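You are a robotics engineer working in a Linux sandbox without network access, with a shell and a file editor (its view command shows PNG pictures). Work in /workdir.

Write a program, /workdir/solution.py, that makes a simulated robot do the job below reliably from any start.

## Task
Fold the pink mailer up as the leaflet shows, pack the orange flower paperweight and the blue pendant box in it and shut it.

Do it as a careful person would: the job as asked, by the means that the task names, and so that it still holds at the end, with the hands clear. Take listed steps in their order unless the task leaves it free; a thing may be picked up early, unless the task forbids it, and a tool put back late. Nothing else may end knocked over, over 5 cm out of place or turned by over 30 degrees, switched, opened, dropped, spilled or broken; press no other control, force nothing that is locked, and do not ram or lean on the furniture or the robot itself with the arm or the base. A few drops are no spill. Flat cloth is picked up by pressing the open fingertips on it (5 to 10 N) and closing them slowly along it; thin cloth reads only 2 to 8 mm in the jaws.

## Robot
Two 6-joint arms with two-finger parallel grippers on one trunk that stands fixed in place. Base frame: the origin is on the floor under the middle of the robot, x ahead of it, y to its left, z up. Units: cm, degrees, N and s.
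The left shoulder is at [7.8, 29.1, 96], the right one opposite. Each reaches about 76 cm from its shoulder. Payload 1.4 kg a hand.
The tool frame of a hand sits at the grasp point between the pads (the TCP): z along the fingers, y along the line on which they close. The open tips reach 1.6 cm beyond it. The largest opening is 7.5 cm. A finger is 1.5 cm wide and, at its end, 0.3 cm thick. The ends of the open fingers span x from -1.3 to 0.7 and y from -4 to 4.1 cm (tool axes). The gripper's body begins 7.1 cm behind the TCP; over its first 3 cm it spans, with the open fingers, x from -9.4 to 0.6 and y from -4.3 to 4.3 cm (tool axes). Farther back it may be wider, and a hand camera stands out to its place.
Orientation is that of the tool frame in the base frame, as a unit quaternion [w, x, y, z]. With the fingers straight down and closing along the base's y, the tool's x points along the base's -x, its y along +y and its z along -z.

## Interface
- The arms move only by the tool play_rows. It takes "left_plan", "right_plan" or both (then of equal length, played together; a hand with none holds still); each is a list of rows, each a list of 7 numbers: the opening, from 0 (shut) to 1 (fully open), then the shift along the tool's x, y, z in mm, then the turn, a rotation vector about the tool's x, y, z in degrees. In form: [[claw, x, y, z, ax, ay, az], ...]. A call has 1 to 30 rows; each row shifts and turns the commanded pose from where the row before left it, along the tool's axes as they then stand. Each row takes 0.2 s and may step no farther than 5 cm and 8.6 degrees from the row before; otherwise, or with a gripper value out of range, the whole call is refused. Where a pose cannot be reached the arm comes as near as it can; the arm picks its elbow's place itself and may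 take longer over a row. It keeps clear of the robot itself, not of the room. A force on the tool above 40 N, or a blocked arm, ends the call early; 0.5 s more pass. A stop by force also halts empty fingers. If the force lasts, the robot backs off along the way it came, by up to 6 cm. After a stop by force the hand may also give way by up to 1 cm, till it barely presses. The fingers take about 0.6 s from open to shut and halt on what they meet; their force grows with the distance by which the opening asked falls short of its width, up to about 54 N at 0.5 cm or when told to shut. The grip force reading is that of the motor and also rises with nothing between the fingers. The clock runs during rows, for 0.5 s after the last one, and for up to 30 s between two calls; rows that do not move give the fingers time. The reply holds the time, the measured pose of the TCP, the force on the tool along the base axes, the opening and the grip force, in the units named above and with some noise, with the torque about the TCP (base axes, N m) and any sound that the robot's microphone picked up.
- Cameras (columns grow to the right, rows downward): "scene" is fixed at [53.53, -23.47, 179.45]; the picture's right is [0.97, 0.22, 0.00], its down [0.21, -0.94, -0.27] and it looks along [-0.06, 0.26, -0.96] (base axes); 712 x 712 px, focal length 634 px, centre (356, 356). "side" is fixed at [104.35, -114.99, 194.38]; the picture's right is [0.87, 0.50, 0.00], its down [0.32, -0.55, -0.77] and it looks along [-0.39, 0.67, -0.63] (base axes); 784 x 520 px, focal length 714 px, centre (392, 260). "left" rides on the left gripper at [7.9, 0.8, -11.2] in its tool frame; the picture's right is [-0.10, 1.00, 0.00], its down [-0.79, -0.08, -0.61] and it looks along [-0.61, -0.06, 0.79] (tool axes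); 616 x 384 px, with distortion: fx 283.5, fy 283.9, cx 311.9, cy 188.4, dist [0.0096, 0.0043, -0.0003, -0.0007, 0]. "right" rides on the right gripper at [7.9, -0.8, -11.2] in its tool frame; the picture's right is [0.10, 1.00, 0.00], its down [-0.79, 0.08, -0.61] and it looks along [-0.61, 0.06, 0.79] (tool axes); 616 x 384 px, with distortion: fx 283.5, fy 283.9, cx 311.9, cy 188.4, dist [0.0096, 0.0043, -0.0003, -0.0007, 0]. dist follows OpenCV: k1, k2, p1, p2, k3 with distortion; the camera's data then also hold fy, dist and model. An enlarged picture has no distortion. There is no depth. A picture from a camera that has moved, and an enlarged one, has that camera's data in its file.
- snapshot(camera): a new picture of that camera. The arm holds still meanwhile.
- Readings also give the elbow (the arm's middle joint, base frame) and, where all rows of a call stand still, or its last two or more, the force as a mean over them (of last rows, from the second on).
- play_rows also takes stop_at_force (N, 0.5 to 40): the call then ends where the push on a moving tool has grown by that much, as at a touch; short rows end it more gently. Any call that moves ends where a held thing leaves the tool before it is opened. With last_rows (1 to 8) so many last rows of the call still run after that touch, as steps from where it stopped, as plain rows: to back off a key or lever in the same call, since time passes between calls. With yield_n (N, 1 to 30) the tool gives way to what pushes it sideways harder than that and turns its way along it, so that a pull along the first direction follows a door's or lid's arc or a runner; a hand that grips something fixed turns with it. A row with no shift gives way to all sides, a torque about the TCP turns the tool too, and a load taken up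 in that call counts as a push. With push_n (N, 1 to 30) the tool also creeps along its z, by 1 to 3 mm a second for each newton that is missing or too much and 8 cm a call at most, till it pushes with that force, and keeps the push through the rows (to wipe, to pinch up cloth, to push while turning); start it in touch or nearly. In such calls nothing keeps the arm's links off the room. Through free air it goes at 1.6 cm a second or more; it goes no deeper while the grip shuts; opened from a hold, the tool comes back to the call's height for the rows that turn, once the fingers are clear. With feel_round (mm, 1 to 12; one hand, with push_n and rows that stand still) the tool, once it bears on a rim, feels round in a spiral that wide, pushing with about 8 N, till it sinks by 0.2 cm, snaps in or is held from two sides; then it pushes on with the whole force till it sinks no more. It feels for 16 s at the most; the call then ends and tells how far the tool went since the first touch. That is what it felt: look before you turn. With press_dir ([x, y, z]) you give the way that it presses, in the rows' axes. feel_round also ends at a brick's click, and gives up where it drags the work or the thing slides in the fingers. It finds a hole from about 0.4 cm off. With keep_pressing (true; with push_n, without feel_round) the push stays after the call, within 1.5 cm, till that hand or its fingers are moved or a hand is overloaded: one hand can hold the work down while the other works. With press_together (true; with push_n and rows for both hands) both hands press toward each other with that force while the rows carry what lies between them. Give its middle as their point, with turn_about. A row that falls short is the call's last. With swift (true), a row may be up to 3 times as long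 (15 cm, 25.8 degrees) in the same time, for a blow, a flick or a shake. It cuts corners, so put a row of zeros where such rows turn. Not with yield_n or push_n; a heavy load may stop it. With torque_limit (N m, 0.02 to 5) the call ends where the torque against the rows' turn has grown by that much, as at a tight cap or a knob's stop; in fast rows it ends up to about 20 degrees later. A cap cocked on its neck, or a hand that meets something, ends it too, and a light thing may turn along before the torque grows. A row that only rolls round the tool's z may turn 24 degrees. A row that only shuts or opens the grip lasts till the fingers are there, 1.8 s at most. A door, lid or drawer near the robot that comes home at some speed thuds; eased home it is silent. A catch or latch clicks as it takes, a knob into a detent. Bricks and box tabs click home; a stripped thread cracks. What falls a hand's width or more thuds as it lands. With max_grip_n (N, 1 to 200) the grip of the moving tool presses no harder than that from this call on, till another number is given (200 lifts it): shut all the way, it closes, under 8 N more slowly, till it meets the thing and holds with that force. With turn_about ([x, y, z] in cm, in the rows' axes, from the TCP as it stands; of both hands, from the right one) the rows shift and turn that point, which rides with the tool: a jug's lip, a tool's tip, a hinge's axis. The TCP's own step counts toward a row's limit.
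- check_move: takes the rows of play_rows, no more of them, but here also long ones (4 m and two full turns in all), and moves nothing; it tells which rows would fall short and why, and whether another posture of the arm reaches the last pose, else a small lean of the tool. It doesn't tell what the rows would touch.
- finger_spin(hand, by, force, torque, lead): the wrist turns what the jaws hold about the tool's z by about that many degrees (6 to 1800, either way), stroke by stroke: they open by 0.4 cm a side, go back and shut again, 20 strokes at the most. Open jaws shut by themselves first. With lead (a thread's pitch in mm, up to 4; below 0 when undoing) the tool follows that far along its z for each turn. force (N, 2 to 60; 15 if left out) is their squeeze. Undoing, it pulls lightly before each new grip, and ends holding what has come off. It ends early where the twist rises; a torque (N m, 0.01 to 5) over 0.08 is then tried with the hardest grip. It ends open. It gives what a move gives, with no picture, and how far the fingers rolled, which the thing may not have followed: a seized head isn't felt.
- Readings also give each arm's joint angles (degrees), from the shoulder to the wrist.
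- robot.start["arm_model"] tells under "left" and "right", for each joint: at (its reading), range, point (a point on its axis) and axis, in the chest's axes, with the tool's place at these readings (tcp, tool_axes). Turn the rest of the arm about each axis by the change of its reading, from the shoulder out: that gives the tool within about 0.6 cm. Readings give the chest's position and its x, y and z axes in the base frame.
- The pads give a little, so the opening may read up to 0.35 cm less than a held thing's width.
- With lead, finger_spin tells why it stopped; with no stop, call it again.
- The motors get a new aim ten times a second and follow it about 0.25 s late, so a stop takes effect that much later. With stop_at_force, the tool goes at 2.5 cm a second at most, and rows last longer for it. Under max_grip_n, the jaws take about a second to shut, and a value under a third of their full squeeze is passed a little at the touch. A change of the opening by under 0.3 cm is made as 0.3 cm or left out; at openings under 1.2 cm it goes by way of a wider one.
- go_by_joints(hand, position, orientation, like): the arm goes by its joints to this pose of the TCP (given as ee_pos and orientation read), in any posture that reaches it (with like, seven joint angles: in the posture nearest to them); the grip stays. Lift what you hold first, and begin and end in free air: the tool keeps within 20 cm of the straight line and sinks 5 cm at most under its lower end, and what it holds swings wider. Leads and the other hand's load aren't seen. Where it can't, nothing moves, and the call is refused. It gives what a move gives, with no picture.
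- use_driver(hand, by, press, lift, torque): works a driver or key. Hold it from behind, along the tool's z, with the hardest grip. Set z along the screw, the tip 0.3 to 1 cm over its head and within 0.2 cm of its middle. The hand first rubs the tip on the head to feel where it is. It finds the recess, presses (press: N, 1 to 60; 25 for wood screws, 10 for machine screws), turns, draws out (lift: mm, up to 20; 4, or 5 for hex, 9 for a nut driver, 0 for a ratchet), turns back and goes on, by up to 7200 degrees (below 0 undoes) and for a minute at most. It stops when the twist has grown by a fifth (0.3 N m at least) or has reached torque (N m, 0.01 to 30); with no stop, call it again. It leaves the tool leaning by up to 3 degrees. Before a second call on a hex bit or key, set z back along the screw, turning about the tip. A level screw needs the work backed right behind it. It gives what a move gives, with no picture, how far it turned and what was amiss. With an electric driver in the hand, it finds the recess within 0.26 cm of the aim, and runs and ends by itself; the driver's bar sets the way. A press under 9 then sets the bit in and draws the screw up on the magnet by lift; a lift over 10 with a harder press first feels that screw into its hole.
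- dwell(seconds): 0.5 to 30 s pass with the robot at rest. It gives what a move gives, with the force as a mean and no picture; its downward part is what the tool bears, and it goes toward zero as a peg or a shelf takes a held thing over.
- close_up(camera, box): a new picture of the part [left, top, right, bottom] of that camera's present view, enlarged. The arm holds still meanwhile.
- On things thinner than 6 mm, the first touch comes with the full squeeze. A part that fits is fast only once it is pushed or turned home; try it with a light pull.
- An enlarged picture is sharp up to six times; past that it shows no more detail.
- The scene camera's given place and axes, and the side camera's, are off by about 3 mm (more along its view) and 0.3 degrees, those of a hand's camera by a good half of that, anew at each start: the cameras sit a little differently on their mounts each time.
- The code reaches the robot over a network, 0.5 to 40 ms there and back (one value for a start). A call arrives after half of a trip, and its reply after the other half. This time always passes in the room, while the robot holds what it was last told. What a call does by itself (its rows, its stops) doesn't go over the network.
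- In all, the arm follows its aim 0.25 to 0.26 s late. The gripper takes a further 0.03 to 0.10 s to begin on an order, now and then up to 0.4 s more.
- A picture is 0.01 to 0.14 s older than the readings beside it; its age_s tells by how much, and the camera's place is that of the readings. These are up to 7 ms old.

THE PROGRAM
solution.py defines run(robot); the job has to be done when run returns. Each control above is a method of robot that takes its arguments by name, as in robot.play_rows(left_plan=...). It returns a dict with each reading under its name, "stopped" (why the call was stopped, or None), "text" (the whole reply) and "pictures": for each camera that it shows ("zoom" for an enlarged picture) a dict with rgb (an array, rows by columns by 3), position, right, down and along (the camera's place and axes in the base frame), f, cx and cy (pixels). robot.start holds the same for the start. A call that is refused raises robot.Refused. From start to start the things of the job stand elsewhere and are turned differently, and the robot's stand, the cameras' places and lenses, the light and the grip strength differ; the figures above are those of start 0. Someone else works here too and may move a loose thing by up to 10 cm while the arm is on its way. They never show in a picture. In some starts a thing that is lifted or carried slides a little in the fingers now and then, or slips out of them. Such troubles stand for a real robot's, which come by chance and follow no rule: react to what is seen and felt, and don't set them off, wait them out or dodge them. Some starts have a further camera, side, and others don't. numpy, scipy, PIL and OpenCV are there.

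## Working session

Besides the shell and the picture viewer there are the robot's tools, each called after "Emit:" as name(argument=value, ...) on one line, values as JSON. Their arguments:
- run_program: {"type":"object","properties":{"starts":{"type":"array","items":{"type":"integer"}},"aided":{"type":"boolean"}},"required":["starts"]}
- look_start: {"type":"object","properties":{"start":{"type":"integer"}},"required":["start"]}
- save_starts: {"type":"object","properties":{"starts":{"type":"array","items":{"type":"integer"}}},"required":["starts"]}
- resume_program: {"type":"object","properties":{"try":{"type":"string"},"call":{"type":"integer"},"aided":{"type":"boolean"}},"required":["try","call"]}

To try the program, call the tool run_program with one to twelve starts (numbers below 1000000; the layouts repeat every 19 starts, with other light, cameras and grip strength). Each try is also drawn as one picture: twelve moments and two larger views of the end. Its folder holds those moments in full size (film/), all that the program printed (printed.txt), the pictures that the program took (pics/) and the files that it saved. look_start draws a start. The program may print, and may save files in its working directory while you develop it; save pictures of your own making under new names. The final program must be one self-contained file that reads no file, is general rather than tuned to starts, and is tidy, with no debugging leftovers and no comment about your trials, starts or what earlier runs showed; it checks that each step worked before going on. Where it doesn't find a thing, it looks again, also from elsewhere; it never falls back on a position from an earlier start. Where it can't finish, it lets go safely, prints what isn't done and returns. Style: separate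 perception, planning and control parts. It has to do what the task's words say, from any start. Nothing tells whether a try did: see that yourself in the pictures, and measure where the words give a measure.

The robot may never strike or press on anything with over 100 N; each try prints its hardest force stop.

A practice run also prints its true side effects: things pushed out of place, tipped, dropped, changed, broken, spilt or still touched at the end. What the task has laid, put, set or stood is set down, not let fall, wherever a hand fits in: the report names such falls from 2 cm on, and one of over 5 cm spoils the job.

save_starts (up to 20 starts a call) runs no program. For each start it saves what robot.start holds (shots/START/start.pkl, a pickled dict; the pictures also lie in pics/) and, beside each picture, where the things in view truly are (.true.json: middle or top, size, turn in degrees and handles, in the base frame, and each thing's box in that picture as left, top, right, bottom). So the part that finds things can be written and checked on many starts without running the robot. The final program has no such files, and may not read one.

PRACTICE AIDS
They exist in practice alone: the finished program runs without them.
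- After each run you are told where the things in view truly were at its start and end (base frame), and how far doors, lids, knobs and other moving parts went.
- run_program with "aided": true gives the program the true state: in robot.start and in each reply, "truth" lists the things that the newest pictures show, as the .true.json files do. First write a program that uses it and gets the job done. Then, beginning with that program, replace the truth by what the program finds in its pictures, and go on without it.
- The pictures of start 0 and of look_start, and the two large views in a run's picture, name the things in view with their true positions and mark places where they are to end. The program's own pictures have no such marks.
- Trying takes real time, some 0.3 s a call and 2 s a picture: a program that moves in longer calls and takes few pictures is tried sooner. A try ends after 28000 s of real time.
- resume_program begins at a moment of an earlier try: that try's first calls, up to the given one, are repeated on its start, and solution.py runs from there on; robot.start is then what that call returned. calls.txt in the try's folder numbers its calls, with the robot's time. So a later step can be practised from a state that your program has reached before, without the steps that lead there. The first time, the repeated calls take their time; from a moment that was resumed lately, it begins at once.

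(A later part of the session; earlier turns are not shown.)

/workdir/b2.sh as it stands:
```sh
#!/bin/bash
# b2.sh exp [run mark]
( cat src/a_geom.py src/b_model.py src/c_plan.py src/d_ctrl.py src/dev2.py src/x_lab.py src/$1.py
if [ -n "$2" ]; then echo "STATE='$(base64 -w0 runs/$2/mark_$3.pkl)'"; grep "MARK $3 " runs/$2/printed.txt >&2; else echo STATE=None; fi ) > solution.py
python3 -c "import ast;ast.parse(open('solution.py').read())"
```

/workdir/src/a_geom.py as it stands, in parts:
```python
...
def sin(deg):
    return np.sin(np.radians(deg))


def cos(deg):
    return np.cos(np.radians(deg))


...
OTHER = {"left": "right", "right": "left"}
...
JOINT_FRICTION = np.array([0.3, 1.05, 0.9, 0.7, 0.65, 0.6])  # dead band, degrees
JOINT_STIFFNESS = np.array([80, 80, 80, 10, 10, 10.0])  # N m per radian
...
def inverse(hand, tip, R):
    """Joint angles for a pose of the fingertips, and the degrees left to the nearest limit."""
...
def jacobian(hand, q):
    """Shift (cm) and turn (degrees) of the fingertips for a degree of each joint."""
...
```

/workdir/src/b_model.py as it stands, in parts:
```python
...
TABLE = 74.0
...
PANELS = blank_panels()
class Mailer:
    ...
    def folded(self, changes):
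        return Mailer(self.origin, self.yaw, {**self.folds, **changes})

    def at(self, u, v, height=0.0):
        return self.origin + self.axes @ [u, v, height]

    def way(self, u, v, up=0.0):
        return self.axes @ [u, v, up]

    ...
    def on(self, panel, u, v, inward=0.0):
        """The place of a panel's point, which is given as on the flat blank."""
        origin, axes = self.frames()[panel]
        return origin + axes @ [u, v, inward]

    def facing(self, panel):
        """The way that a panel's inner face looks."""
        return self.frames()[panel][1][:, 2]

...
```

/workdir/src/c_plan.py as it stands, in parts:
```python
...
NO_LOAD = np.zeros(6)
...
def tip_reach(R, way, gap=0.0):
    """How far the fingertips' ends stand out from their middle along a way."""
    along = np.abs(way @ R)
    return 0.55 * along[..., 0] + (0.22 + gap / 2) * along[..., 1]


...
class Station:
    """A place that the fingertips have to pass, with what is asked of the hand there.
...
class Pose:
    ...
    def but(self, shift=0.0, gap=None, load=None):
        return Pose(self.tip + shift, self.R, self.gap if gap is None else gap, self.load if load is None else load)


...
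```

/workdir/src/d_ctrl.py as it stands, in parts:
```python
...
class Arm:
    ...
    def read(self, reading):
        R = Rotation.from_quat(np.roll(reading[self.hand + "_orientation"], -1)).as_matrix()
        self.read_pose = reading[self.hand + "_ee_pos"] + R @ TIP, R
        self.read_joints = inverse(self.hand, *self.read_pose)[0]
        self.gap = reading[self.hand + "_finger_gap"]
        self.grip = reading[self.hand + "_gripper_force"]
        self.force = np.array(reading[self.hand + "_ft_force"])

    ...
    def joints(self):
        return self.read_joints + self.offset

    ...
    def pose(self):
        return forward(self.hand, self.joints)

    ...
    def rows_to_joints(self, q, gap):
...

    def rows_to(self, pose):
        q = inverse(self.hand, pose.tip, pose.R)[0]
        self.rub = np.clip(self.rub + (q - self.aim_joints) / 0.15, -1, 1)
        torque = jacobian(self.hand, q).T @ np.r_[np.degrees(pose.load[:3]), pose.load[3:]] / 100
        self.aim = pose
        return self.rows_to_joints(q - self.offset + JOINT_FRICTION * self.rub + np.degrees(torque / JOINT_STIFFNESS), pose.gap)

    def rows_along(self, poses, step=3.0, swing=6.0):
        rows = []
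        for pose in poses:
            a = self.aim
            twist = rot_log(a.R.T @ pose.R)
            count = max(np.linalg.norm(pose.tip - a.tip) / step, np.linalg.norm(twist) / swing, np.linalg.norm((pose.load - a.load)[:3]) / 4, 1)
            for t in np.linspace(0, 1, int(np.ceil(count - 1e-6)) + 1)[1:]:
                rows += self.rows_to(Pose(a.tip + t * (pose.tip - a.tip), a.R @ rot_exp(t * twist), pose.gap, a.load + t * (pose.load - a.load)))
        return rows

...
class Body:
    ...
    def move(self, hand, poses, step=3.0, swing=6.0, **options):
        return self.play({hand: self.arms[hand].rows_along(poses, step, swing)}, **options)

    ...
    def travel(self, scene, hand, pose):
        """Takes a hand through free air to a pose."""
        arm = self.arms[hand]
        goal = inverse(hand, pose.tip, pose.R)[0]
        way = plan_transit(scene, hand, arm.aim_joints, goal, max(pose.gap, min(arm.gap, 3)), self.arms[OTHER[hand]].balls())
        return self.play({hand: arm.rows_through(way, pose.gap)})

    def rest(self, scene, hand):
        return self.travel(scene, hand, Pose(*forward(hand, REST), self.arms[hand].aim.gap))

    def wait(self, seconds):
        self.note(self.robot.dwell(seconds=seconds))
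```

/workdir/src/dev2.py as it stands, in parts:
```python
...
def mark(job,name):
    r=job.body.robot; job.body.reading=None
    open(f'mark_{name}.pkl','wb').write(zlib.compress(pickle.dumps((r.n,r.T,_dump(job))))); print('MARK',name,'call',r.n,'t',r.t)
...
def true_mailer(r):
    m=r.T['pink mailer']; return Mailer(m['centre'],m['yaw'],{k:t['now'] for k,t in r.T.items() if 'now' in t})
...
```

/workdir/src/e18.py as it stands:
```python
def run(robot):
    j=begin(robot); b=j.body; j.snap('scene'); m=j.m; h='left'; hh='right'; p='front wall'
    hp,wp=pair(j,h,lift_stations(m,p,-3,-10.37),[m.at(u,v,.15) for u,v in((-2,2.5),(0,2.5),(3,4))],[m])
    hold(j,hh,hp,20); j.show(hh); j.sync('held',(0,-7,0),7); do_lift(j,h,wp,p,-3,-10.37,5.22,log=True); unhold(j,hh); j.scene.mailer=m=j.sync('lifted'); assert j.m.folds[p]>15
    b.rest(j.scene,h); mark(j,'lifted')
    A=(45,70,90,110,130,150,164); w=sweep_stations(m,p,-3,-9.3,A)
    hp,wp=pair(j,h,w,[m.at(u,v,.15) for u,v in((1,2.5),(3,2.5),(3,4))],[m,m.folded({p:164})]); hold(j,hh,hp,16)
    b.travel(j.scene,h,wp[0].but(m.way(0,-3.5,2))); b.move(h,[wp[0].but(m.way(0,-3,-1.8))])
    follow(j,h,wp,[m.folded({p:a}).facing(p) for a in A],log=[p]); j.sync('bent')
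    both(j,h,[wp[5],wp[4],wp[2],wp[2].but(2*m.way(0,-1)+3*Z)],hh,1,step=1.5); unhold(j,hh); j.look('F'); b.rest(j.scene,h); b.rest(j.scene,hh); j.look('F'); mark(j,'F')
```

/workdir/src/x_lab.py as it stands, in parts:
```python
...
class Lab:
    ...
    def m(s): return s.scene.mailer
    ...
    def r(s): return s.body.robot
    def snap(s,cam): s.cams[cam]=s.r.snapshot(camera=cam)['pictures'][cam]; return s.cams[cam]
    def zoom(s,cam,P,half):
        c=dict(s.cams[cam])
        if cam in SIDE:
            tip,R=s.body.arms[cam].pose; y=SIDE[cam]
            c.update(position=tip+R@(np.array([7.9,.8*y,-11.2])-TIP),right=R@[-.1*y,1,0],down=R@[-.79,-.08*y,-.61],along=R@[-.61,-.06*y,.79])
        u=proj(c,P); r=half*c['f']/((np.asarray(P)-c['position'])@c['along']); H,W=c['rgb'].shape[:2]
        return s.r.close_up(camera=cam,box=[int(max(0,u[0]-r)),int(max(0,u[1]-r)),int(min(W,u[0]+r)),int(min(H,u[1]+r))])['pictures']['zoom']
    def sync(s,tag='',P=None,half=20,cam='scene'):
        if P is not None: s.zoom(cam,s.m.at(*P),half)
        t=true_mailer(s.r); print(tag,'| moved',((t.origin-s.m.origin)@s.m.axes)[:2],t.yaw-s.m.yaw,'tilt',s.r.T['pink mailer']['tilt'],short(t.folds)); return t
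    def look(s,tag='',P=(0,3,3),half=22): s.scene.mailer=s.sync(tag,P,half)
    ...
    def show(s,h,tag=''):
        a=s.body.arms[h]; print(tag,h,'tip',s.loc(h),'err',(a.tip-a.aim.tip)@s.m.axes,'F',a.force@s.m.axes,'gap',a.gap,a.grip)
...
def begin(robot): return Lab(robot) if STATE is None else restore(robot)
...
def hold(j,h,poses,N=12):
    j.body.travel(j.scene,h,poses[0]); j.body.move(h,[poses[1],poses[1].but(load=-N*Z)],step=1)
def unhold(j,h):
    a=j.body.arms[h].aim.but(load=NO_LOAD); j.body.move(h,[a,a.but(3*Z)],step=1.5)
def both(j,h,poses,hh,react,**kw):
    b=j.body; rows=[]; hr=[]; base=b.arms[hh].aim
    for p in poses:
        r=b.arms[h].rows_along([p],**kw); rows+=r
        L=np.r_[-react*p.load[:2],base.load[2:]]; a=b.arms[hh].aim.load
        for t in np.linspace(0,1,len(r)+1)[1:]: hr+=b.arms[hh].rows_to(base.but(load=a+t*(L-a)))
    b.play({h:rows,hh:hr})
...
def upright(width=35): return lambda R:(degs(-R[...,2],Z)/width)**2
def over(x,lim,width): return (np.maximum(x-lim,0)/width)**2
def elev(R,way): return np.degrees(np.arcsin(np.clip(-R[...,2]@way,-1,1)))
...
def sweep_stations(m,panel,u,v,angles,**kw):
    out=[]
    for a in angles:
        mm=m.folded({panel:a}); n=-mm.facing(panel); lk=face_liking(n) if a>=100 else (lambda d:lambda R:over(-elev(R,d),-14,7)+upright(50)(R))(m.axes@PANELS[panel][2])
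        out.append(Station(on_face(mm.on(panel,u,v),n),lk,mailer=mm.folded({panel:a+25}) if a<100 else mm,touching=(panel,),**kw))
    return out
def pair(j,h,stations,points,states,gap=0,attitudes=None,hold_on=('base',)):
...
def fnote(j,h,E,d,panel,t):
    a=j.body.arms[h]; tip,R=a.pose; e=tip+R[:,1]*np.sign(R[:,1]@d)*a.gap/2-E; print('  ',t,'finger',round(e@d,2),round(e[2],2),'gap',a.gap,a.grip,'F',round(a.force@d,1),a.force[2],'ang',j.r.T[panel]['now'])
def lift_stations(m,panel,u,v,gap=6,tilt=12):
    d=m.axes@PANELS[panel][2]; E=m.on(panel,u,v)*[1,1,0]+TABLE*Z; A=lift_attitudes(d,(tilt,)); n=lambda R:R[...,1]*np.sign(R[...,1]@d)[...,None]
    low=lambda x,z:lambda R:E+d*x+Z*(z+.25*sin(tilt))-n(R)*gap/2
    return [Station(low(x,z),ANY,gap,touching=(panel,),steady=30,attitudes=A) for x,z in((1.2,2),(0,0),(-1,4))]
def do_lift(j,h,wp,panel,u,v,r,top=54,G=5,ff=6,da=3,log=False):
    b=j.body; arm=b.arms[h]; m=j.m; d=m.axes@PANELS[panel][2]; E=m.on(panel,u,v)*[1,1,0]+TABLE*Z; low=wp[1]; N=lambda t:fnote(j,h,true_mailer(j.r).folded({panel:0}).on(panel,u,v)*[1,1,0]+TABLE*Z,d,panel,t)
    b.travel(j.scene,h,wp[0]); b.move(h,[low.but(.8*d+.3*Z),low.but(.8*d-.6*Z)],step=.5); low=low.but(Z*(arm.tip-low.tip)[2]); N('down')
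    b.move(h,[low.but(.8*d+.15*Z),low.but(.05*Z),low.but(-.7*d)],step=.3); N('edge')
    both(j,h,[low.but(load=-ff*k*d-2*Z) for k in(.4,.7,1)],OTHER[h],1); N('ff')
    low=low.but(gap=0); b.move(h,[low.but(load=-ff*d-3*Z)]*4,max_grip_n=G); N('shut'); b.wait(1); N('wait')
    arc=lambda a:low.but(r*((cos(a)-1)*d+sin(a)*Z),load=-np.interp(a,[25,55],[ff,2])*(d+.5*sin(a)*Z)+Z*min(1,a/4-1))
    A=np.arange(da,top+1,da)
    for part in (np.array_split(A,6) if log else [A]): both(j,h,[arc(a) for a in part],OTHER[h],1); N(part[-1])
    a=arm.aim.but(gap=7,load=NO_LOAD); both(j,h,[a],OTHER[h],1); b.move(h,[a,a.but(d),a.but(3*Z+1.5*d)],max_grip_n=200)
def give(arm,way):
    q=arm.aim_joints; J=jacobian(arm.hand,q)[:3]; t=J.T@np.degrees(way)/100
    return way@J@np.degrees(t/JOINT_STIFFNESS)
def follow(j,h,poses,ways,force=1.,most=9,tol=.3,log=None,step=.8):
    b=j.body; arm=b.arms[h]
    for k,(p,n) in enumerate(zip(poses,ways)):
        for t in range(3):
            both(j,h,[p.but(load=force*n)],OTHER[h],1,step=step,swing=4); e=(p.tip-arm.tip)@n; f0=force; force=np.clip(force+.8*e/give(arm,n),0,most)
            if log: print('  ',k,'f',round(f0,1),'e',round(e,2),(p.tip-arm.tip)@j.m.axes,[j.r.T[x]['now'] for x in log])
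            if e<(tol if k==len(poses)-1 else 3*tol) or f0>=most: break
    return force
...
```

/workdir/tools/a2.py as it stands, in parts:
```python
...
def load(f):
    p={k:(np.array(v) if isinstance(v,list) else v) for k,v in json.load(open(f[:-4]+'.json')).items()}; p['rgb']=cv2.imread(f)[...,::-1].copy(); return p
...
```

Emit:
resume_program(try="021_start9", call=41, aided=true)

```text
start 9: the program crashed; ended at 87 s after 19 calls; force stops 0; side effects: none; picture: runs/031_start9/film.png
truly, at the start (base frame, cm): pink mailer middle [41.8, 21.4, 74.1], turned -86.0 degrees; orange flower paperweight middle [52.8, -17.4, 76.2], turned -56.0 degrees; pink mailer inside top [42.2, 21.4, 74.3], turned -86.0 degrees; blue pendant box middle [61.5, -11.5, 76.1], turned -51.0 degrees; pink mailer front wall middle [34.1, 20.8, 74.1], turned to 0.0 degrees (shut 90.0, open 0.0); pink mailer left front ear middle [33.4, 31.5, 74.1], turned to -0.0 degrees (shut 90.0, open 0.0); pink mailer right front ear middle [35.0, 10.1, 74.1], turned to -0.0 degrees (shut 90.0, open 0.0); pink mailer left outer wall middle [41.0, 32.8, 74.1], turned to -0.0 degrees (shut 90.0, open 0.0); pink mailer right outer wall middle [42.7, 9.9, 74.1], turned to -0.0 degrees (shut 90.0, open 0.0); pink mailer left wall top middle [40.8, 35.8, 74.1], turned to -0.0 degrees (shut 90.0, open 0.0); pink mailer back wall middle [49.6, 21.9, 74.1], turned to -0.0 degrees (shut 90.0, open 0.0); pink mailer left inner wall middle [40.6, 38.7, 74.1], turned to -0.0 degrees (shut 90.0, open 0.0); pink mailer right wall top middle [42.9, 6.9, 74.1], turned to -0.0 degrees (shut 90.0, open 0.0); pink mailer left back ear middle [48.7, 32.6, 74.1], turned to 0.0 degrees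 (shut 90.0, open 0.0); pink mailer right back ear middle [50.3, 11.2, 74.1], turned to 0.0 degrees (shut 90.0, open 0.0); pink mailer right inner wall middle [43.1, 4.0, 74.1], turned to -0.0 degrees (shut 90.0, open 0.0)
truly, at the end (base frame, cm): pink mailer middle [44.5, 14.2, 74.2], turned -83.0 degrees; orange flower paperweight middle [52.8, -17.4, 76.2], turned -56.0 degrees; pink mailer inside top [44.9, 14.2, 74.3], turned -83.0 degrees; blue pendant box middle [61.5, -11.5, 76.1], turned -51.0 degrees; pink mailer back wall middle [52.3, 15.1, 74.2], turned to 0.0 degrees (shut 90.0, open 0.0); pink mailer right outer wall middle [45.8, 2.8, 74.2], turned to 0.1 degrees (shut 90.0, open 0.0); pink mailer right back ear middle [53.4, 4.4, 74.2], turned to 0.0 degrees (shut 90.0, open 0.0); pink mailer front wall middle [36.8, 13.3, 74.2], turned to -0.0 degrees (shut 90.0, open 0.0); pink mailer right wall top middle [46.2, -0.2, 74.2], turned to 0.0 degrees (shut 90.0, open 0.0); pink mailer left front ear middle [35.6, 23.9, 74.2], turned to 0.0 degrees (shut 90.0, open 0.0); pink mailer right front ear middle [38.1, 2.6, 74.2], turned to 0.0 degrees (shut 90.0, open 0.0); pink mailer lid middle [59.8, 16.0, 74.2], turned to -0.0 degrees (shut 90.0, open 0.0); pink mailer right inner wall middle [46.5, -3.1, 74.2], turned to -0.0 degrees (shut 90.0, open 0.0); pink mailer right lid wing middle [61.0, 6.5, 74.2], turned to 0.0 degrees (shut 90.0, open 0.0); pink mailer left outer wall middle [43.2, 25.6, 74.2], turned to 0.1 degrees (shut 90.0, open 0.0); pink mailer left back ear middle [50.9, 25.7, 74.2], turned to 0.0 degrees (shut 90.0, open 0.0)
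truly, parts that move: pink mailer front wall turns from 90 (shut) to 0 (open) degrees: 0 at the start, 0 to 0.8 on the way, -0 at the end; pink mailer left front ear turns from 90 (shut) to 0 (open) degrees: -0 at the start, -0 to -0 on the way, 0 at the end; pink mailer right front ear turns from 90 (shut) to 0 (open) degrees: -0 at the start, -0 to -0 on the way, 0 at the end; pink mailer left outer wall turns from 90 (shut) to 0 (open) degrees: -0 at the start, -0 to 0.1 on the way, 0.1 at the end; pink mailer right outer wall turns from 90 (shut) to 0 (open) degrees: -0 at the start, -0 to 0.1 on the way, 0.1 at the end; pink mailer left wall top turns from 90 (shut) to 0 (open) degrees: -0 at the start, -0 to -0 on the way, -0 at the end; pink mailer back wall turns from 90 (shut) to 0 (open) degrees: -0 at the start, -0 to -0 on the way, 0 at the end; pink mailer left inner wall turns from 90 (shut) to 0 (open) degrees: -0 at the start, -0 to -0 on the way, -0 at the end
pair left [5.6 4.1 0.5] hold [3.  4.  0.7] 48@-13/x-71 work 12@-90/x180 12@-90/x180 12@-90/x180
 right tip [ 3.14  3.46 -0.4 ] err [ 0.14 -0.54 -1.1 ] F [ 1.91 -4.7  21.2 ] gap 0.0 36.8
held | moved [0. 0.] 0.0 tilt 0 
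   down finger 1.52 0.01 gap 6.03 0.1 F 3.1 11.6 ang 0.0
   edge finger 0.54 0.04 gap 6.06 1.1 F 6.8 6.2 ang 0.0
   ff finger -0.04 0.15 gap 6.08 2.0 F 1.2 -0.3 ang 0.0
   shut finger -0.02 0.17 gap 4.49 2.4 F 2.0 0.4 ang 0.2
   wait finger -0.08 0.25 gap 2.73 2.8 F 3.1 1.1 ang 0.8
   9 finger -5.57 3.22 gap 0.29 0.1 F -0.6 -1.0 ang -0.0
   18 finger -6.13 3.73 gap 0.0 44.0 F 1.0 -3.8 ang -0.0
   27 finger -6.2 4.17 gap 0.0 43.6 F 0.8 -4.5 ang -0.0
   36 finger -5.71 4.45 gap 0.0 44.1 F 1.2 -4.3 ang -0.0
   45 finger -5.59 4.84 gap 0.0 44.0 F 1.7 -4.3 ang -0.0
   54 finger -5.67 5.23 gap 0.0 43.7 F 2.5 -3.1 ang -0.0
lifted | moved [-0.08  0.72] -3.0 tilt 0 
Traceback (most recent call last):
  File "solution.py", line 797, in run
    hold(j,hh,hp,20); j.show(hh); j.sync('held',(0,-7,0),7); do_lift(j,h,wp,p,-3,-10.37,5.22,log=True); unhold(j,hh); j.scene.mailer=m=j.sync('lifted'); assert j.m.folds[p]>15
                                                                                                                                                                ^^^^^^^^^^^^^^^
AssertionError
```

```bash
cd /workdir && python3 - <<'E'
s=open('src/d_ctrl.py').read()
old=s[s.index("    def rows_to(self, pose):"):s.index("    def rows_along")]
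new='''    def deflection(self, pose):
        """Joint angles of a pose, and by how much its load bends the joints."""
        q = inverse(self.hand, pose.tip, pose.R)[0]
        torque = jacobian(self.hand, q).T @ np.r_[np.degrees(pose.load[:3]), pose.load[3:]] / 100
        return q, np.degrees(torque / JOINT_STIFFNESS)

    def rows_to(self, pose):
        (q, bend), (q_before, bend_before) = self.deflection(pose), self.deflection(self.aim)
        self.rub = np.clip(self.rub + (q - q_before + 0.3 * (bend - bend_before)) / 0.12, -1, 1)
        self.aim = pose
        return self.rows_to_joints(q - self.offset + JOINT_FRICTION * self.rub + bend, pose.gap)

'''
open('src/d_ctrl.py','w').write(s.replace(old,new))
s=open('src/x_lab.py').read()
a=s.index('def do_lift'); b=s.index('def give')
s=s[:a]+'''def do_lift(j,h,wp,panel,u,v,r,top=54,G=4,ff=6,da=3,log=False):
    b=j.body; hh=OTHER[h]; arm=b.arms[h]; m=j.m; d=m.axes@PANELS[panel][2]; low=wp[1]; N=lambda t:fnote(j,h,true_mailer(j.r).folded({panel:0}).on(panel,u,v)*[1,1,0]+TABLE*Z,d,panel,t)
    b.travel(j.scene,h,wp[0]); b.move(h,[low.but(.8*d+.3*Z),low.but(.8*d-.4*Z)],step=.5); low=low.but(Z*(arm.tip-low.tip)[2]); N('down')
    b.move(h,[low.but(.8*d+.1*Z),low.but(.05*Z,load=-1.5*d)],step=.3); N('edge')
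    both(j,h,[low.but(load=-ff*k*d-2*k*Z) for k in(.5,.75,1)],hh,1); N('ff')
    low=low.but(gap=0 if G else None); b.move(h,[low.but(load=-ff*d-2.5*Z)]*3,max_grip_n=G or 200); N('shut')
    arc=lambda a:low.but(r*((cos(a)-1)*d+sin(a)*Z),load=-np.interp(a,[25,55],[ff,2])*(d+.5*sin(a)*Z)+Z*min(1,a/4-1))
    A=np.arange(da,top+1,da)
    for part in (np.array_split(A,6) if log else [A]): both(j,h,[arc(a) for a in part],hh,1); N(part[-1])
    a=arm.aim.but(gap=7,load=NO_LOAD); both(j,h,[a],hh,1); b.move(h,[a,a.but(d),a.but(3*Z+1.5*d)],max_grip_n=200)
'''+s[b:]
s=s.replace("def lift_stations(m,panel,u,v,gap=6,tilt=12)","def lift_stations(m,panel,u,v,gap=5,tilt=10)")
open('src/x_lab.py','w').write(s)
s=open('src/e18.py').read()
s=s.replace("lift_stations(m,p,-3,-10.37),[m.at(u,v,.15) for u,v in((-2,2.5),(0,2.5),(3,4))]","lift_stations(m,p,2.3,-10.37),[m.at(u,v,.15) for u,v in((2.3,2.5),(2.3,4),(3.5,4))]").replace("do_lift(j,h,wp,p,-3,","do_lift(j,h,wp,p,2.3,")
open('src/e18.py','w').write(s)
E
./b2.sh e18 021_start9 flat
```

```text
MARK flat call 41 t 0
```

Emit:
resume_program(try="021_start9", call=41, aided=true)

```text
start 9: the program crashed; ended at 85 s after 18 calls; force stops 0; side effects: none; picture: runs/032_start9/film.png
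truly, at the start (base frame, cm): pink mailer middle [41.8, 21.4, 74.1], turned -86.0 degrees; orange flower paperweight middle [52.8, -17.4, 76.2], turned -56.0 degrees; pink mailer inside top [42.2, 21.4, 74.3], turned -86.0 degrees; blue pendant box middle [61.5, -11.5, 76.1], turned -51.0 degrees; pink mailer front wall middle [34.1, 20.8, 74.1], turned to 0.0 degrees (shut 90.0, open 0.0); pink mailer left front ear middle [33.4, 31.5, 74.1], turned to -0.0 degrees (shut 90.0, open 0.0); pink mailer right front ear middle [35.0, 10.1, 74.1], turned to -0.0 degrees (shut 90.0, open 0.0); pink mailer left outer wall middle [41.0, 32.8, 74.1], turned to -0.0 degrees (shut 90.0, open 0.0); pink mailer right outer wall middle [42.7, 9.9, 74.1], turned to -0.0 degrees (shut 90.0, open 0.0); pink mailer left wall top middle [40.8, 35.8, 74.1], turned to -0.0 degrees (shut 90.0, open 0.0); pink mailer back wall middle [49.6, 21.9, 74.1], turned to -0.0 degrees (shut 90.0, open 0.0); pink mailer left inner wall middle [40.6, 38.7, 74.1], turned to -0.0 degrees (shut 90.0, open 0.0); pink mailer right wall top middle [42.9, 6.9, 74.1], turned to -0.0 degrees (shut 90.0, open 0.0); pink mailer left back ear middle [48.7, 32.6, 74.1], turned to 0.0 degrees (shut 90.0, open 0.0); pink mailer right back ear middle [50.3, 11.2, 74.1], turned to 0.0 degrees (shut 90.0, open 0.0); pink mailer right inner wall middle [43.1, 4.0, 74.1], turned to -0.0 degrees (shut 90.0, open 0.0)
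truly, at the end (base frame, cm): pink mailer middle [43.8, 14.0, 74.2], turned -80.0 degrees; orange flower paperweight middle [52.8, -17.4, 76.2], turned -56.0 degrees; pink mailer inside top [44.2, 14.1, 74.3], turned -80.0 degrees; blue pendant box middle [61.5, -11.5, 76.1], turned -51.0 degrees; pink mailer back wall middle [51.5, 15.4, 74.2], turned to 0.0 degrees (shut 90.0, open 0.0); pink mailer right back ear middle [53.3, 4.8, 74.2], turned to 0.0 degrees (shut 90.0, open 0.0); pink mailer right outer wall middle [45.9, 2.7, 74.2], turned to 0.0 degrees (shut 90.0, open 0.0); pink mailer front wall middle [36.2, 12.6, 74.2], turned to 0.0 degrees (shut 90.0, open 0.0); pink mailer right wall top middle [46.4, -0.2, 74.2], turned to -0.0 degrees (shut 90.0, open 0.0); pink mailer right front ear middle [38.2, 2.1, 74.2], turned to 0.0 degrees (shut 90.0, open 0.0); pink mailer lid middle [59.0, 16.8, 74.2], turned to -0.0 degrees (shut 90.0, open 0.0); pink mailer right lid wing middle [60.8, 7.3, 74.2], turned to 0.0 degrees (shut 90.0, open 0.0); pink mailer right inner wall middle [46.9, -3.1, 74.2], turned to -0.0 degrees (shut 90.0, open 0.0); pink mailer left front ear middle [34.4, 23.2, 74.2], turned to 0.0 degrees (shut 90.0, open 0.0); pink mailer left back ear middle [49.4, 25.9, 74.2], turned to 0.0 degrees (shut 90.0, open 0.0); pink mailer left outer wall middle [41.8, 25.3, 74.2], turned to 0.0 degrees (shut 90.0, open 0.0)
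truly, parts that move: pink mailer front wall turns from 90 (shut) to 0 (open) degrees: 0 at the start, 0 to 7.3 on the way, 0 at the end; pink mailer left front ear turns from 90 (shut) to 0 (open) degrees: -0 at the start, -0 to -0 on the way, 0 at the end; pink mailer right front ear turns from 90 (shut) to 0 (open) degrees: -0 at the start, -0 to -0 on the way, 0 at the end; pink mailer left outer wall turns from 90 (shut) to 0 (open) degrees: -0 at the start, -0 to -0 on the way, 0 at the end; pink mailer right outer wall turns from 90 (shut) to 0 (open) degrees: -0 at the start, -0 to -0 on the way, 0 at the end; pink mailer left wall top turns from 90 (shut) to 0 (open) degrees: -0 at the start, -0 to -0 on the way, -0 at the end; pink mailer back wall turns from 90 (shut) to 0 (open) degrees: -0 at the start, -0 to -0 on the way, 0 at the end; pink mailer left inner wall turns from 90 (shut) to 0 (open) degrees: -0 at the start, -0 to -0 on the way, -0 at the end
pair left [44.5 31.7 11.8] hold [3.5  4.   0.74] 64@-10/x-80 work 10@-90/x180 10@-90/x180 10@-90/x180
 right tip [ 3.79  3.23 -0.64] err [ 0.29 -0.77 -1.37] F [-0.21  0.54 20.1 ] gap 0.0 36.8
held | moved [0. 0.] 0.0 tilt 0 
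   down finger 1.39 0.01 gap 5.04 0.1 F 3.6 7.8 ang 0.0
   edge finger 0.18 0.09 gap 5.05 1.3 F 7.0 2.2 ang -0.0
   ff finger 0.05 0.08 gap 5.1 2.9 F 9.3 4.2 ang -0.0
   shut finger 0.05 0.06 gap 5.1 3.1 F 10.2 5.2 ang -0.0
   9 finger -0.04 0.45 gap 5.1 3.4 F 7.3 -5.6 ang 2.1
   18 finger -0.06 0.93 gap 5.1 3.3 F 6.7 -6.1 ang 7.3
   27 finger -0.37 1.49 gap 5.04 0.0 F 3.8 -5.8 ang 0.1
   36 finger -4.57 3.75 gap 3.26 0.1 F 1.4 -3.5 ang 0.0
   45 finger -5.37 4.34 gap 1.04 0.0 F 0.5 -4.0 ang 0.0
   54 finger -6.0 4.78 gap 0.0 0.0 F 1.7 -2.2 ang 0.0
lifted | moved [0. 0.] 0.0 tilt 0 
Traceback (most recent call last):
  File "solution.py", line 802, in run
    hold(j,hh,hp,20); j.show(hh); j.sync('held',(0,-7,0),7); do_lift(j,h,wp,p,2.3,-10.37,5.22,log=True); unhold(j,hh); j.scene.mailer=m=j.sync('lifted'); assert j.m.folds[p]>15
                                                                                                                                                                 ^^^^^^^^^^^^^^^
AssertionError
```

```bash
cd /workdir && cat > src/e19.py <<'E'
def run(robot):
    j=begin(robot); b=j.body; j.snap('scene'); m=j.m.folded({'left front ear':0}); j.scene.mailer=m; h='left'; hh='right'; p='front wall'; ear='left front ear'; d=m.way(0,-1); u=0
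    A=(25,45,70,90,100,115,130,150,164); lk=lambda R:over(-elev(R,d),-38,5)+upright(60)(R)+(R[:,:,0]@d/.4)**2
    w=[Station(lambda R,v=v,z=z:m.at(u,v)+Z*(z+tip_reach(R,Z))[:,None],lk,touching=(p,)) for v,z in((-12,3),(-11.5,.15),(-9.8,.15))]+sweep_stations(m,p,u,-9.3,A); w[3].liking=lk
    hp,wp=pair(j,h,w,[m.at(u,v,.15) for u,v in((1,2.5),(3,2.5),(3,4))],[m,m.folded({p:164})]); hold(j,hh,hp,16)
    b.travel(j.scene,h,wp[0]); b.move(h,wp[1:3],step=.5); j.show(h); j.zoom(h,m.at(-4,-6,1),8)
    follow(j,h,wp[3:],[m.folded({p:a}).facing(p) for a in A],force=3,most=11,log=[p,ear]); j.sync('bent'); j.zoom(h,m.at(-8,-4,1),6)
    both(j,h,[wp[9],wp[8],wp[6],wp[6].but(2*m.way(0,-1)+3*Z)],hh,1,step=1.5); unhold(j,hh); j.look('F'); b.rest(j.scene,h); b.rest(j.scene,hh); j.look('F'); mark(j,'F')
E
./b2.sh e19 028_start9 F
```

```text
MARK F call 115 t 0
```

Emit:
resume_program(try="028_start9", call=115, aided=true)

```text
start 9: the program ran to its end; ended at 200 s after 22 calls; force stops 0; side effects: none; picture: runs/033_start9/film.png
truly, at the start (base frame, cm): pink mailer middle [41.8, 21.4, 74.1], turned -86.0 degrees; orange flower paperweight middle [52.8, -17.4, 76.2], turned -56.0 degrees; pink mailer inside top [42.2, 21.4, 74.3], turned -86.0 degrees; blue pendant box middle [61.5, -11.5, 76.1], turned -51.0 degrees; pink mailer front wall middle [34.1, 20.8, 74.1], turned to 0.0 degrees (shut 90.0, open 0.0); pink mailer left front ear middle [33.4, 31.5, 74.1], turned to -0.0 degrees (shut 90.0, open 0.0); pink mailer right front ear middle [35.0, 10.1, 74.1], turned to -0.0 degrees (shut 90.0, open 0.0); pink mailer left outer wall middle [41.0, 32.8, 74.1], turned to -0.0 degrees (shut 90.0, open 0.0); pink mailer right outer wall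 middle [42.7, 9.9, 74.1], turned to -0.0 degrees (shut 90.0, open 0.0); pink mailer left wall top middle [40.8, 35.8, 74.1], turned to -0.0 degrees (shut 90.0, open 0.0); pink mailer back wall middle [49.6, 21.9, 74.1], turned to -0.0 degrees (shut 90.0, open 0.0); pink mailer left inner wall middle [40.6, 38.7, 74.1], turned to -0.0 degrees (shut 90.0, open 0.0); pink mailer right wall top middle [42.9, 6.9, 74.1], turned to -0.0 degrees (shut 90.0, open 0.0); pink mailer left back ear middle [48.7, 32.6, 74.1], turned to 0.0 degrees (shut 90.0, open 0.0); pink mailer right back ear middle [50.3, 11.2, 74.1], turned to 0.0 degrees (shut 90.0, open 0.0); pink mailer right inner wall middle [43.1, 4.0, 74.1], turned to -0.0 degrees (shut 90.0, open 0.0)
truly, at the end (base frame, cm): pink mailer middle [46.1, 13.3, 74.1], turned -83.0 degrees; orange flower paperweight middle [52.8, -17.4, 76.2], turned -56.0 degrees; pink mailer inside top [46.5, 13.3, 74.3], turned -83.0 degrees; blue pendant box middle [61.5, -11.5, 76.1], turned -51.0 degrees; pink mailer left front ear middle [39.5, 22.4, 77.2], turned to 50.8 degrees (shut 90.0, open 0.0); pink mailer left inner wall middle [43.9, 30.5, 74.2], turned to -0.0 degrees (shut 90.0, open 0.0); pink mailer left wall top middle [44.3, 27.6, 74.2], turned to 0.0 degrees (shut 90.0, open 0.0); pink mailer left outer wall middle [44.6, 24.7, 74.2], turned to 0.0 degrees (shut 90.0, open 0.0); pink mailer front wall middle [39.3, 12.4, 76.2], turned to 50.3 degrees (shut 90.0, open 0.0); pink mailer left back ear middle [52.3, 24.8, 74.2], turned to 0.1 degrees (shut 90.0, open 0.0)
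truly, parts that move: pink mailer front wall turns from 90 (shut) to 0 (open) degrees: 0 at the start, 0 to 93.5 on the way, 50.3 at the end; pink mailer left front ear turns from 90 (shut) to 0 (open) degrees: -0 at the start, -0 to 75.7 on the way, 50.8 at the end; pink mailer right front ear turns from 90 (shut) to 0 (open) degrees: -0 at the start, -0 to -0 on the way, 0 at the end; pink mailer left outer wall turns from 90 (shut) to 0 (open) degrees: -0 at the start, -0 to 0.1 on the way, 0 at the end; pink mailer right outer wall turns from 90 (shut) to 0 (open) degrees: -0 at the start, -0 to 0.1 on the way, 0.1 at the end; pink mailer left wall top turns from 90 (shut) to 0 (open) degrees: -0 at the start, -0 to -0 on the way, 0 at the end; pink mailer back wall turns from 90 (shut) to 0 (open) degrees: -0 at the start, -0 to -0 on the way, 0 at the end; pink mailer left inner wall turns from 90 (shut) to 0 (open) degrees: -0 at the start, -0 to -0 on the way, -0 at the end
pair left [21.9 15.1  5.8] hold [3.   4.   0.57] 56@-11/x-95 work 40@-105/x177 40@-105/x177 40@-105/x177 40@-105/x177 32@-108/x177 24@-112/x178 24@-112/x178 24@-112/x178 24@-112/x178 24@-112/x178 24@-112/x178 24@-112/x178
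 left tip [ -0.15 -10.38   0.21] err [-0.15 -0.58 -0.17] F [-3.78 -7.91  6.  ] gap 0.0 44.0
   0 f 3 e 0.53 [0.17 0.88 0.18] [22.1, 50.4]
   1 f 3.7 e 0.34 [0.29 0.37 0.11] [38.3, 50.5]
   2 f 4.1 e 0.22 [ 0.38  0.27 -0.11] [62.1, 50.5]
   3 f 4.3 e 0.19 [0.34 0.19 0.21] [78.8, 50.6]
   4 f 4.6 e 0.07 [0.3  0.09 0.12] [90.7, 50.7]
   5 f 4.7 e 0.69 [0.38 1.   0.52] [93.5, 50.7]
   6 f 6.4 e 0.86 [0.56 2.01 1.07] [93.3, 50.7]
   7 f 10.3 e -0.12 [1.07 3.16 1.96] [90.2, 50.8]
   8 f 9.5 e -0.44 [1.21 3.65 1.5 ] [91.5, 50.8]
bent | moved [0.08 0.49] -2.0 tilt 0 FW=92 LFE=51
F | moved [0.21 0.68] -2.0 tilt 0 FW=50 LFE=51
F | moved [0. 0.] 0.0 tilt 0 FW=50 LFE=51
MARK F call 137 t 0
```

```bash
cd /workdir && grep -h "rest" runs/01[0-3]_start8/printed.txt | grep later | cut -c1-200
```

```text
90: 73.6 rest 40.0 later 37.7 {'left back ear': 37.7}
90: 80.4 held 81.6 rest 46.7 later 46.7 {'left back ear': 46.7}
120: 108.1 rest 55.2 later 55.2 {'left back ear': 55.2}
150: 137.8 rest 71.7 later 71.7 {'left back ear': 71.7}
175: 163.4 rest 87.5 later 87.5 {'left back ear': 87.5}
175: 162.9 held 163.9 rest 98.3 later 98.3 {'left back ear': 98.3}
```

```bash
cd /workdir && cat > src/e20.py <<'E'
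def run(robot):
    j=begin(robot); b=j.body; j.snap('scene'); m=j.m.folded({'left front ear':0}); j.scene.mailer=m; h='left'; hh='right'; p='front wall'; ear='left front ear'; d=m.way(0,-1); u=0
    A=(40,70,90,104)
    w=sweep_stations(m,p,u,-9.3,A)
    hp,wp=pair(j,h,w,[m.at(u,v,.15) for u,v in((1,2.5),(3,2.5),(3,4))],[m,m.folded({p:100})]); hold(j,hh,hp,18)
    b.travel(j.scene,h,wp[0].but(m.way(0,-3.5,2))); b.move(h,[wp[0].but(m.way(0,-2,-.5))]); j.zoom('scene',m.at(-4,-6,1),8)
    for T in (10,30,60,120):
        follow(j,h,wp[1:],[m.folded({p:a}).facing(p) for a in A[1:]],force=4,most=6); a=j.r.T[p]['now']
        for k in range(max(1,T//30)): b.wait(min(T,30))
        a2=j.r.T[p]['now']; both(j,h,[wp[1],wp[0].but(d)],hh,1); r=j.r.T[p]['now']; b.wait(5); print(T,a,a2,'rest',r,j.r.T[p]['now']); j.sync()
    unhold(j,hh); b.rest(j.scene,h); b.rest(j.scene,hh); j.look('F'); mark(j,'F')
E
./b2.sh e20 033_start9 F
```

```text
MARK F call 137 t 0
```

Emit:
resume_program(try="033_start9", call=137, aided=true)

```text
start 9: the program ran to its end; ended at 484 s after 38 calls; force stops 0; side effects: none; picture: runs/034_start9/film.png
truly, at the start (base frame, cm): pink mailer middle [41.8, 21.4, 74.1], turned -86.0 degrees; orange flower paperweight middle [52.8, -17.4, 76.2], turned -56.0 degrees; pink mailer inside top [42.2, 21.4, 74.3], turned -86.0 degrees; blue pendant box middle [61.5, -11.5, 76.1], turned -51.0 degrees; pink mailer front wall middle [34.1, 20.8, 74.1], turned to 0.0 degrees (shut 90.0, open 0.0); pink mailer left front ear middle [33.4, 31.5, 74.1], turned to -0.0 degrees (shut 90.0, open 0.0); pink mailer right front ear middle [35.0, 10.1, 74.1], turned to -0.0 degrees (shut 90.0, open 0.0); pink mailer left outer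 wall middle [41.0, 32.8, 74.1], turned to -0.0 degrees (shut 90.0, open 0.0); pink mailer right outer wall middle [42.7, 9.9, 74.1], turned to -0.0 degrees (shut 90.0, open 0.0); pink mailer left wall top middle [40.8, 35.8, 74.1], turned to -0.0 degrees (shut 90.0, open 0.0); pink mailer back wall middle [49.6, 21.9, 74.1], turned to -0.0 degrees (shut 90.0, open 0.0); pink mailer left inner wall middle [40.6, 38.7, 74.1], turned to -0.0 degrees (shut 90.0, open 0.0); pink mailer right wall top middle [42.9, 6.9, 74.1], turned to -0.0 degrees (shut 90.0, open 0.0); pink mailer left back ear middle [48.7, 32.6, 74.1], turned to 0.0 degrees (shut 90.0, open 0.0); pink mailer right back ear middle [50.3, 11.2, 74.1], turned to 0.0 degrees (shut 90.0, open 0.0); pink mailer right inner wall middle [43.1, 4.0, 74.1], turned to -0.0 degrees (shut 90.0, open 0.0)
truly, at the end (base frame, cm): pink mailer middle [46.1, 13.2, 74.2], turned -83.0 degrees; orange flower paperweight middle [52.8, -17.4, 76.2], turned -56.0 degrees; pink mailer inside top [46.5, 13.3, 74.3], turned -83.0 degrees; blue pendant box middle [61.5, -11.5, 76.1], turned -51.0 degrees; pink mailer left front ear middle [38.9, 22.3, 77.1], turned to 50.9 degrees (shut 90.0, open 0.0); pink mailer left inner wall middle [43.9, 30.5, 74.2], turned to -0.0 degrees (shut 90.0, open 0.0); pink mailer left wall top middle [44.3, 27.6, 74.2], turned to 0.0 degrees (shut 90.0, open 0.0); pink mailer left outer wall middle [44.6, 24.6, 74.2], turned to 0.0 degrees (shut 90.0, open 0.0); pink mailer front wall middle [38.9, 12.3, 75.8], turned to 39.1 degrees (shut 90.0, open 0.0); pink mailer left back ear middle [52.3, 24.8, 74.2], turned to 0.0 degrees (shut 90.0, open 0.0)
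truly, parts that move: pink mailer front wall turns from 90 (shut) to 0 (open) degrees: 0 at the start, 0 to 93.5 on the way, 39.1 at the end; pink mailer left front ear turns from 90 (shut) to 0 (open) degrees: -0 at the start, -0 to 50.9 on the way, 50.9 at the end; pink mailer right front ear turns from 90 (shut) to 0 (open) degrees: -0 at the start, -0 to -0 on the way, 0 at the end; pink mailer left outer wall turns from 90 (shut) to 0 (open) degrees: -0 at the start, -0 to 0.1 on the way, 0 at the end; pink mailer right outer wall turns from 90 (shut) to 0 (open) degrees: -0 at the start, -0 to 0.1 on the way, 0 at the end; pink mailer left wall top turns from 90 (shut) to 0 (open) degrees: -0 at the start, -0 to -0 on the way, 0 at the end; pink mailer back wall turns from 90 (shut) to 0 (open) degrees: -0 at the start, -0 to -0 on the way, -0 at the end; pink mailer left inner wall turns from 90 (shut) to 0 (open) degrees: -0 at the start, -0 to -0 on the way, -0 at the end
pair left [5.9 4.5 0.9] hold [3.  2.5 0.6] 40@-30/x-96 work 16@-90/x-59 16@-90/x-59 16@-90/x-59 16@-90/x-59
10 50.3 50.3 rest 29.2 28.6
 | moved [ 0.09 -0.11] 0.0 tilt 0 FW=29 LFE=51
30 39.1 39.2 rest 28.4 31.6
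 | moved [ 0.09 -0.11] 0.0 tilt 0 FW=32 LFE=51
60 50.3 50.3 rest 32.4 32.2
 | moved [ 0.09 -0.11] 0.0 tilt 0 FW=32 LFE=51
120 50.3 50.3 rest 29.3 28.5
 | moved [ 0.1  -0.01] 0.0 tilt 0 FW=28 LFE=51
F | moved [ 0.1  -0.01] 0.0 tilt 0 FW=39 LFE=51
MARK F call 175 t 0
```

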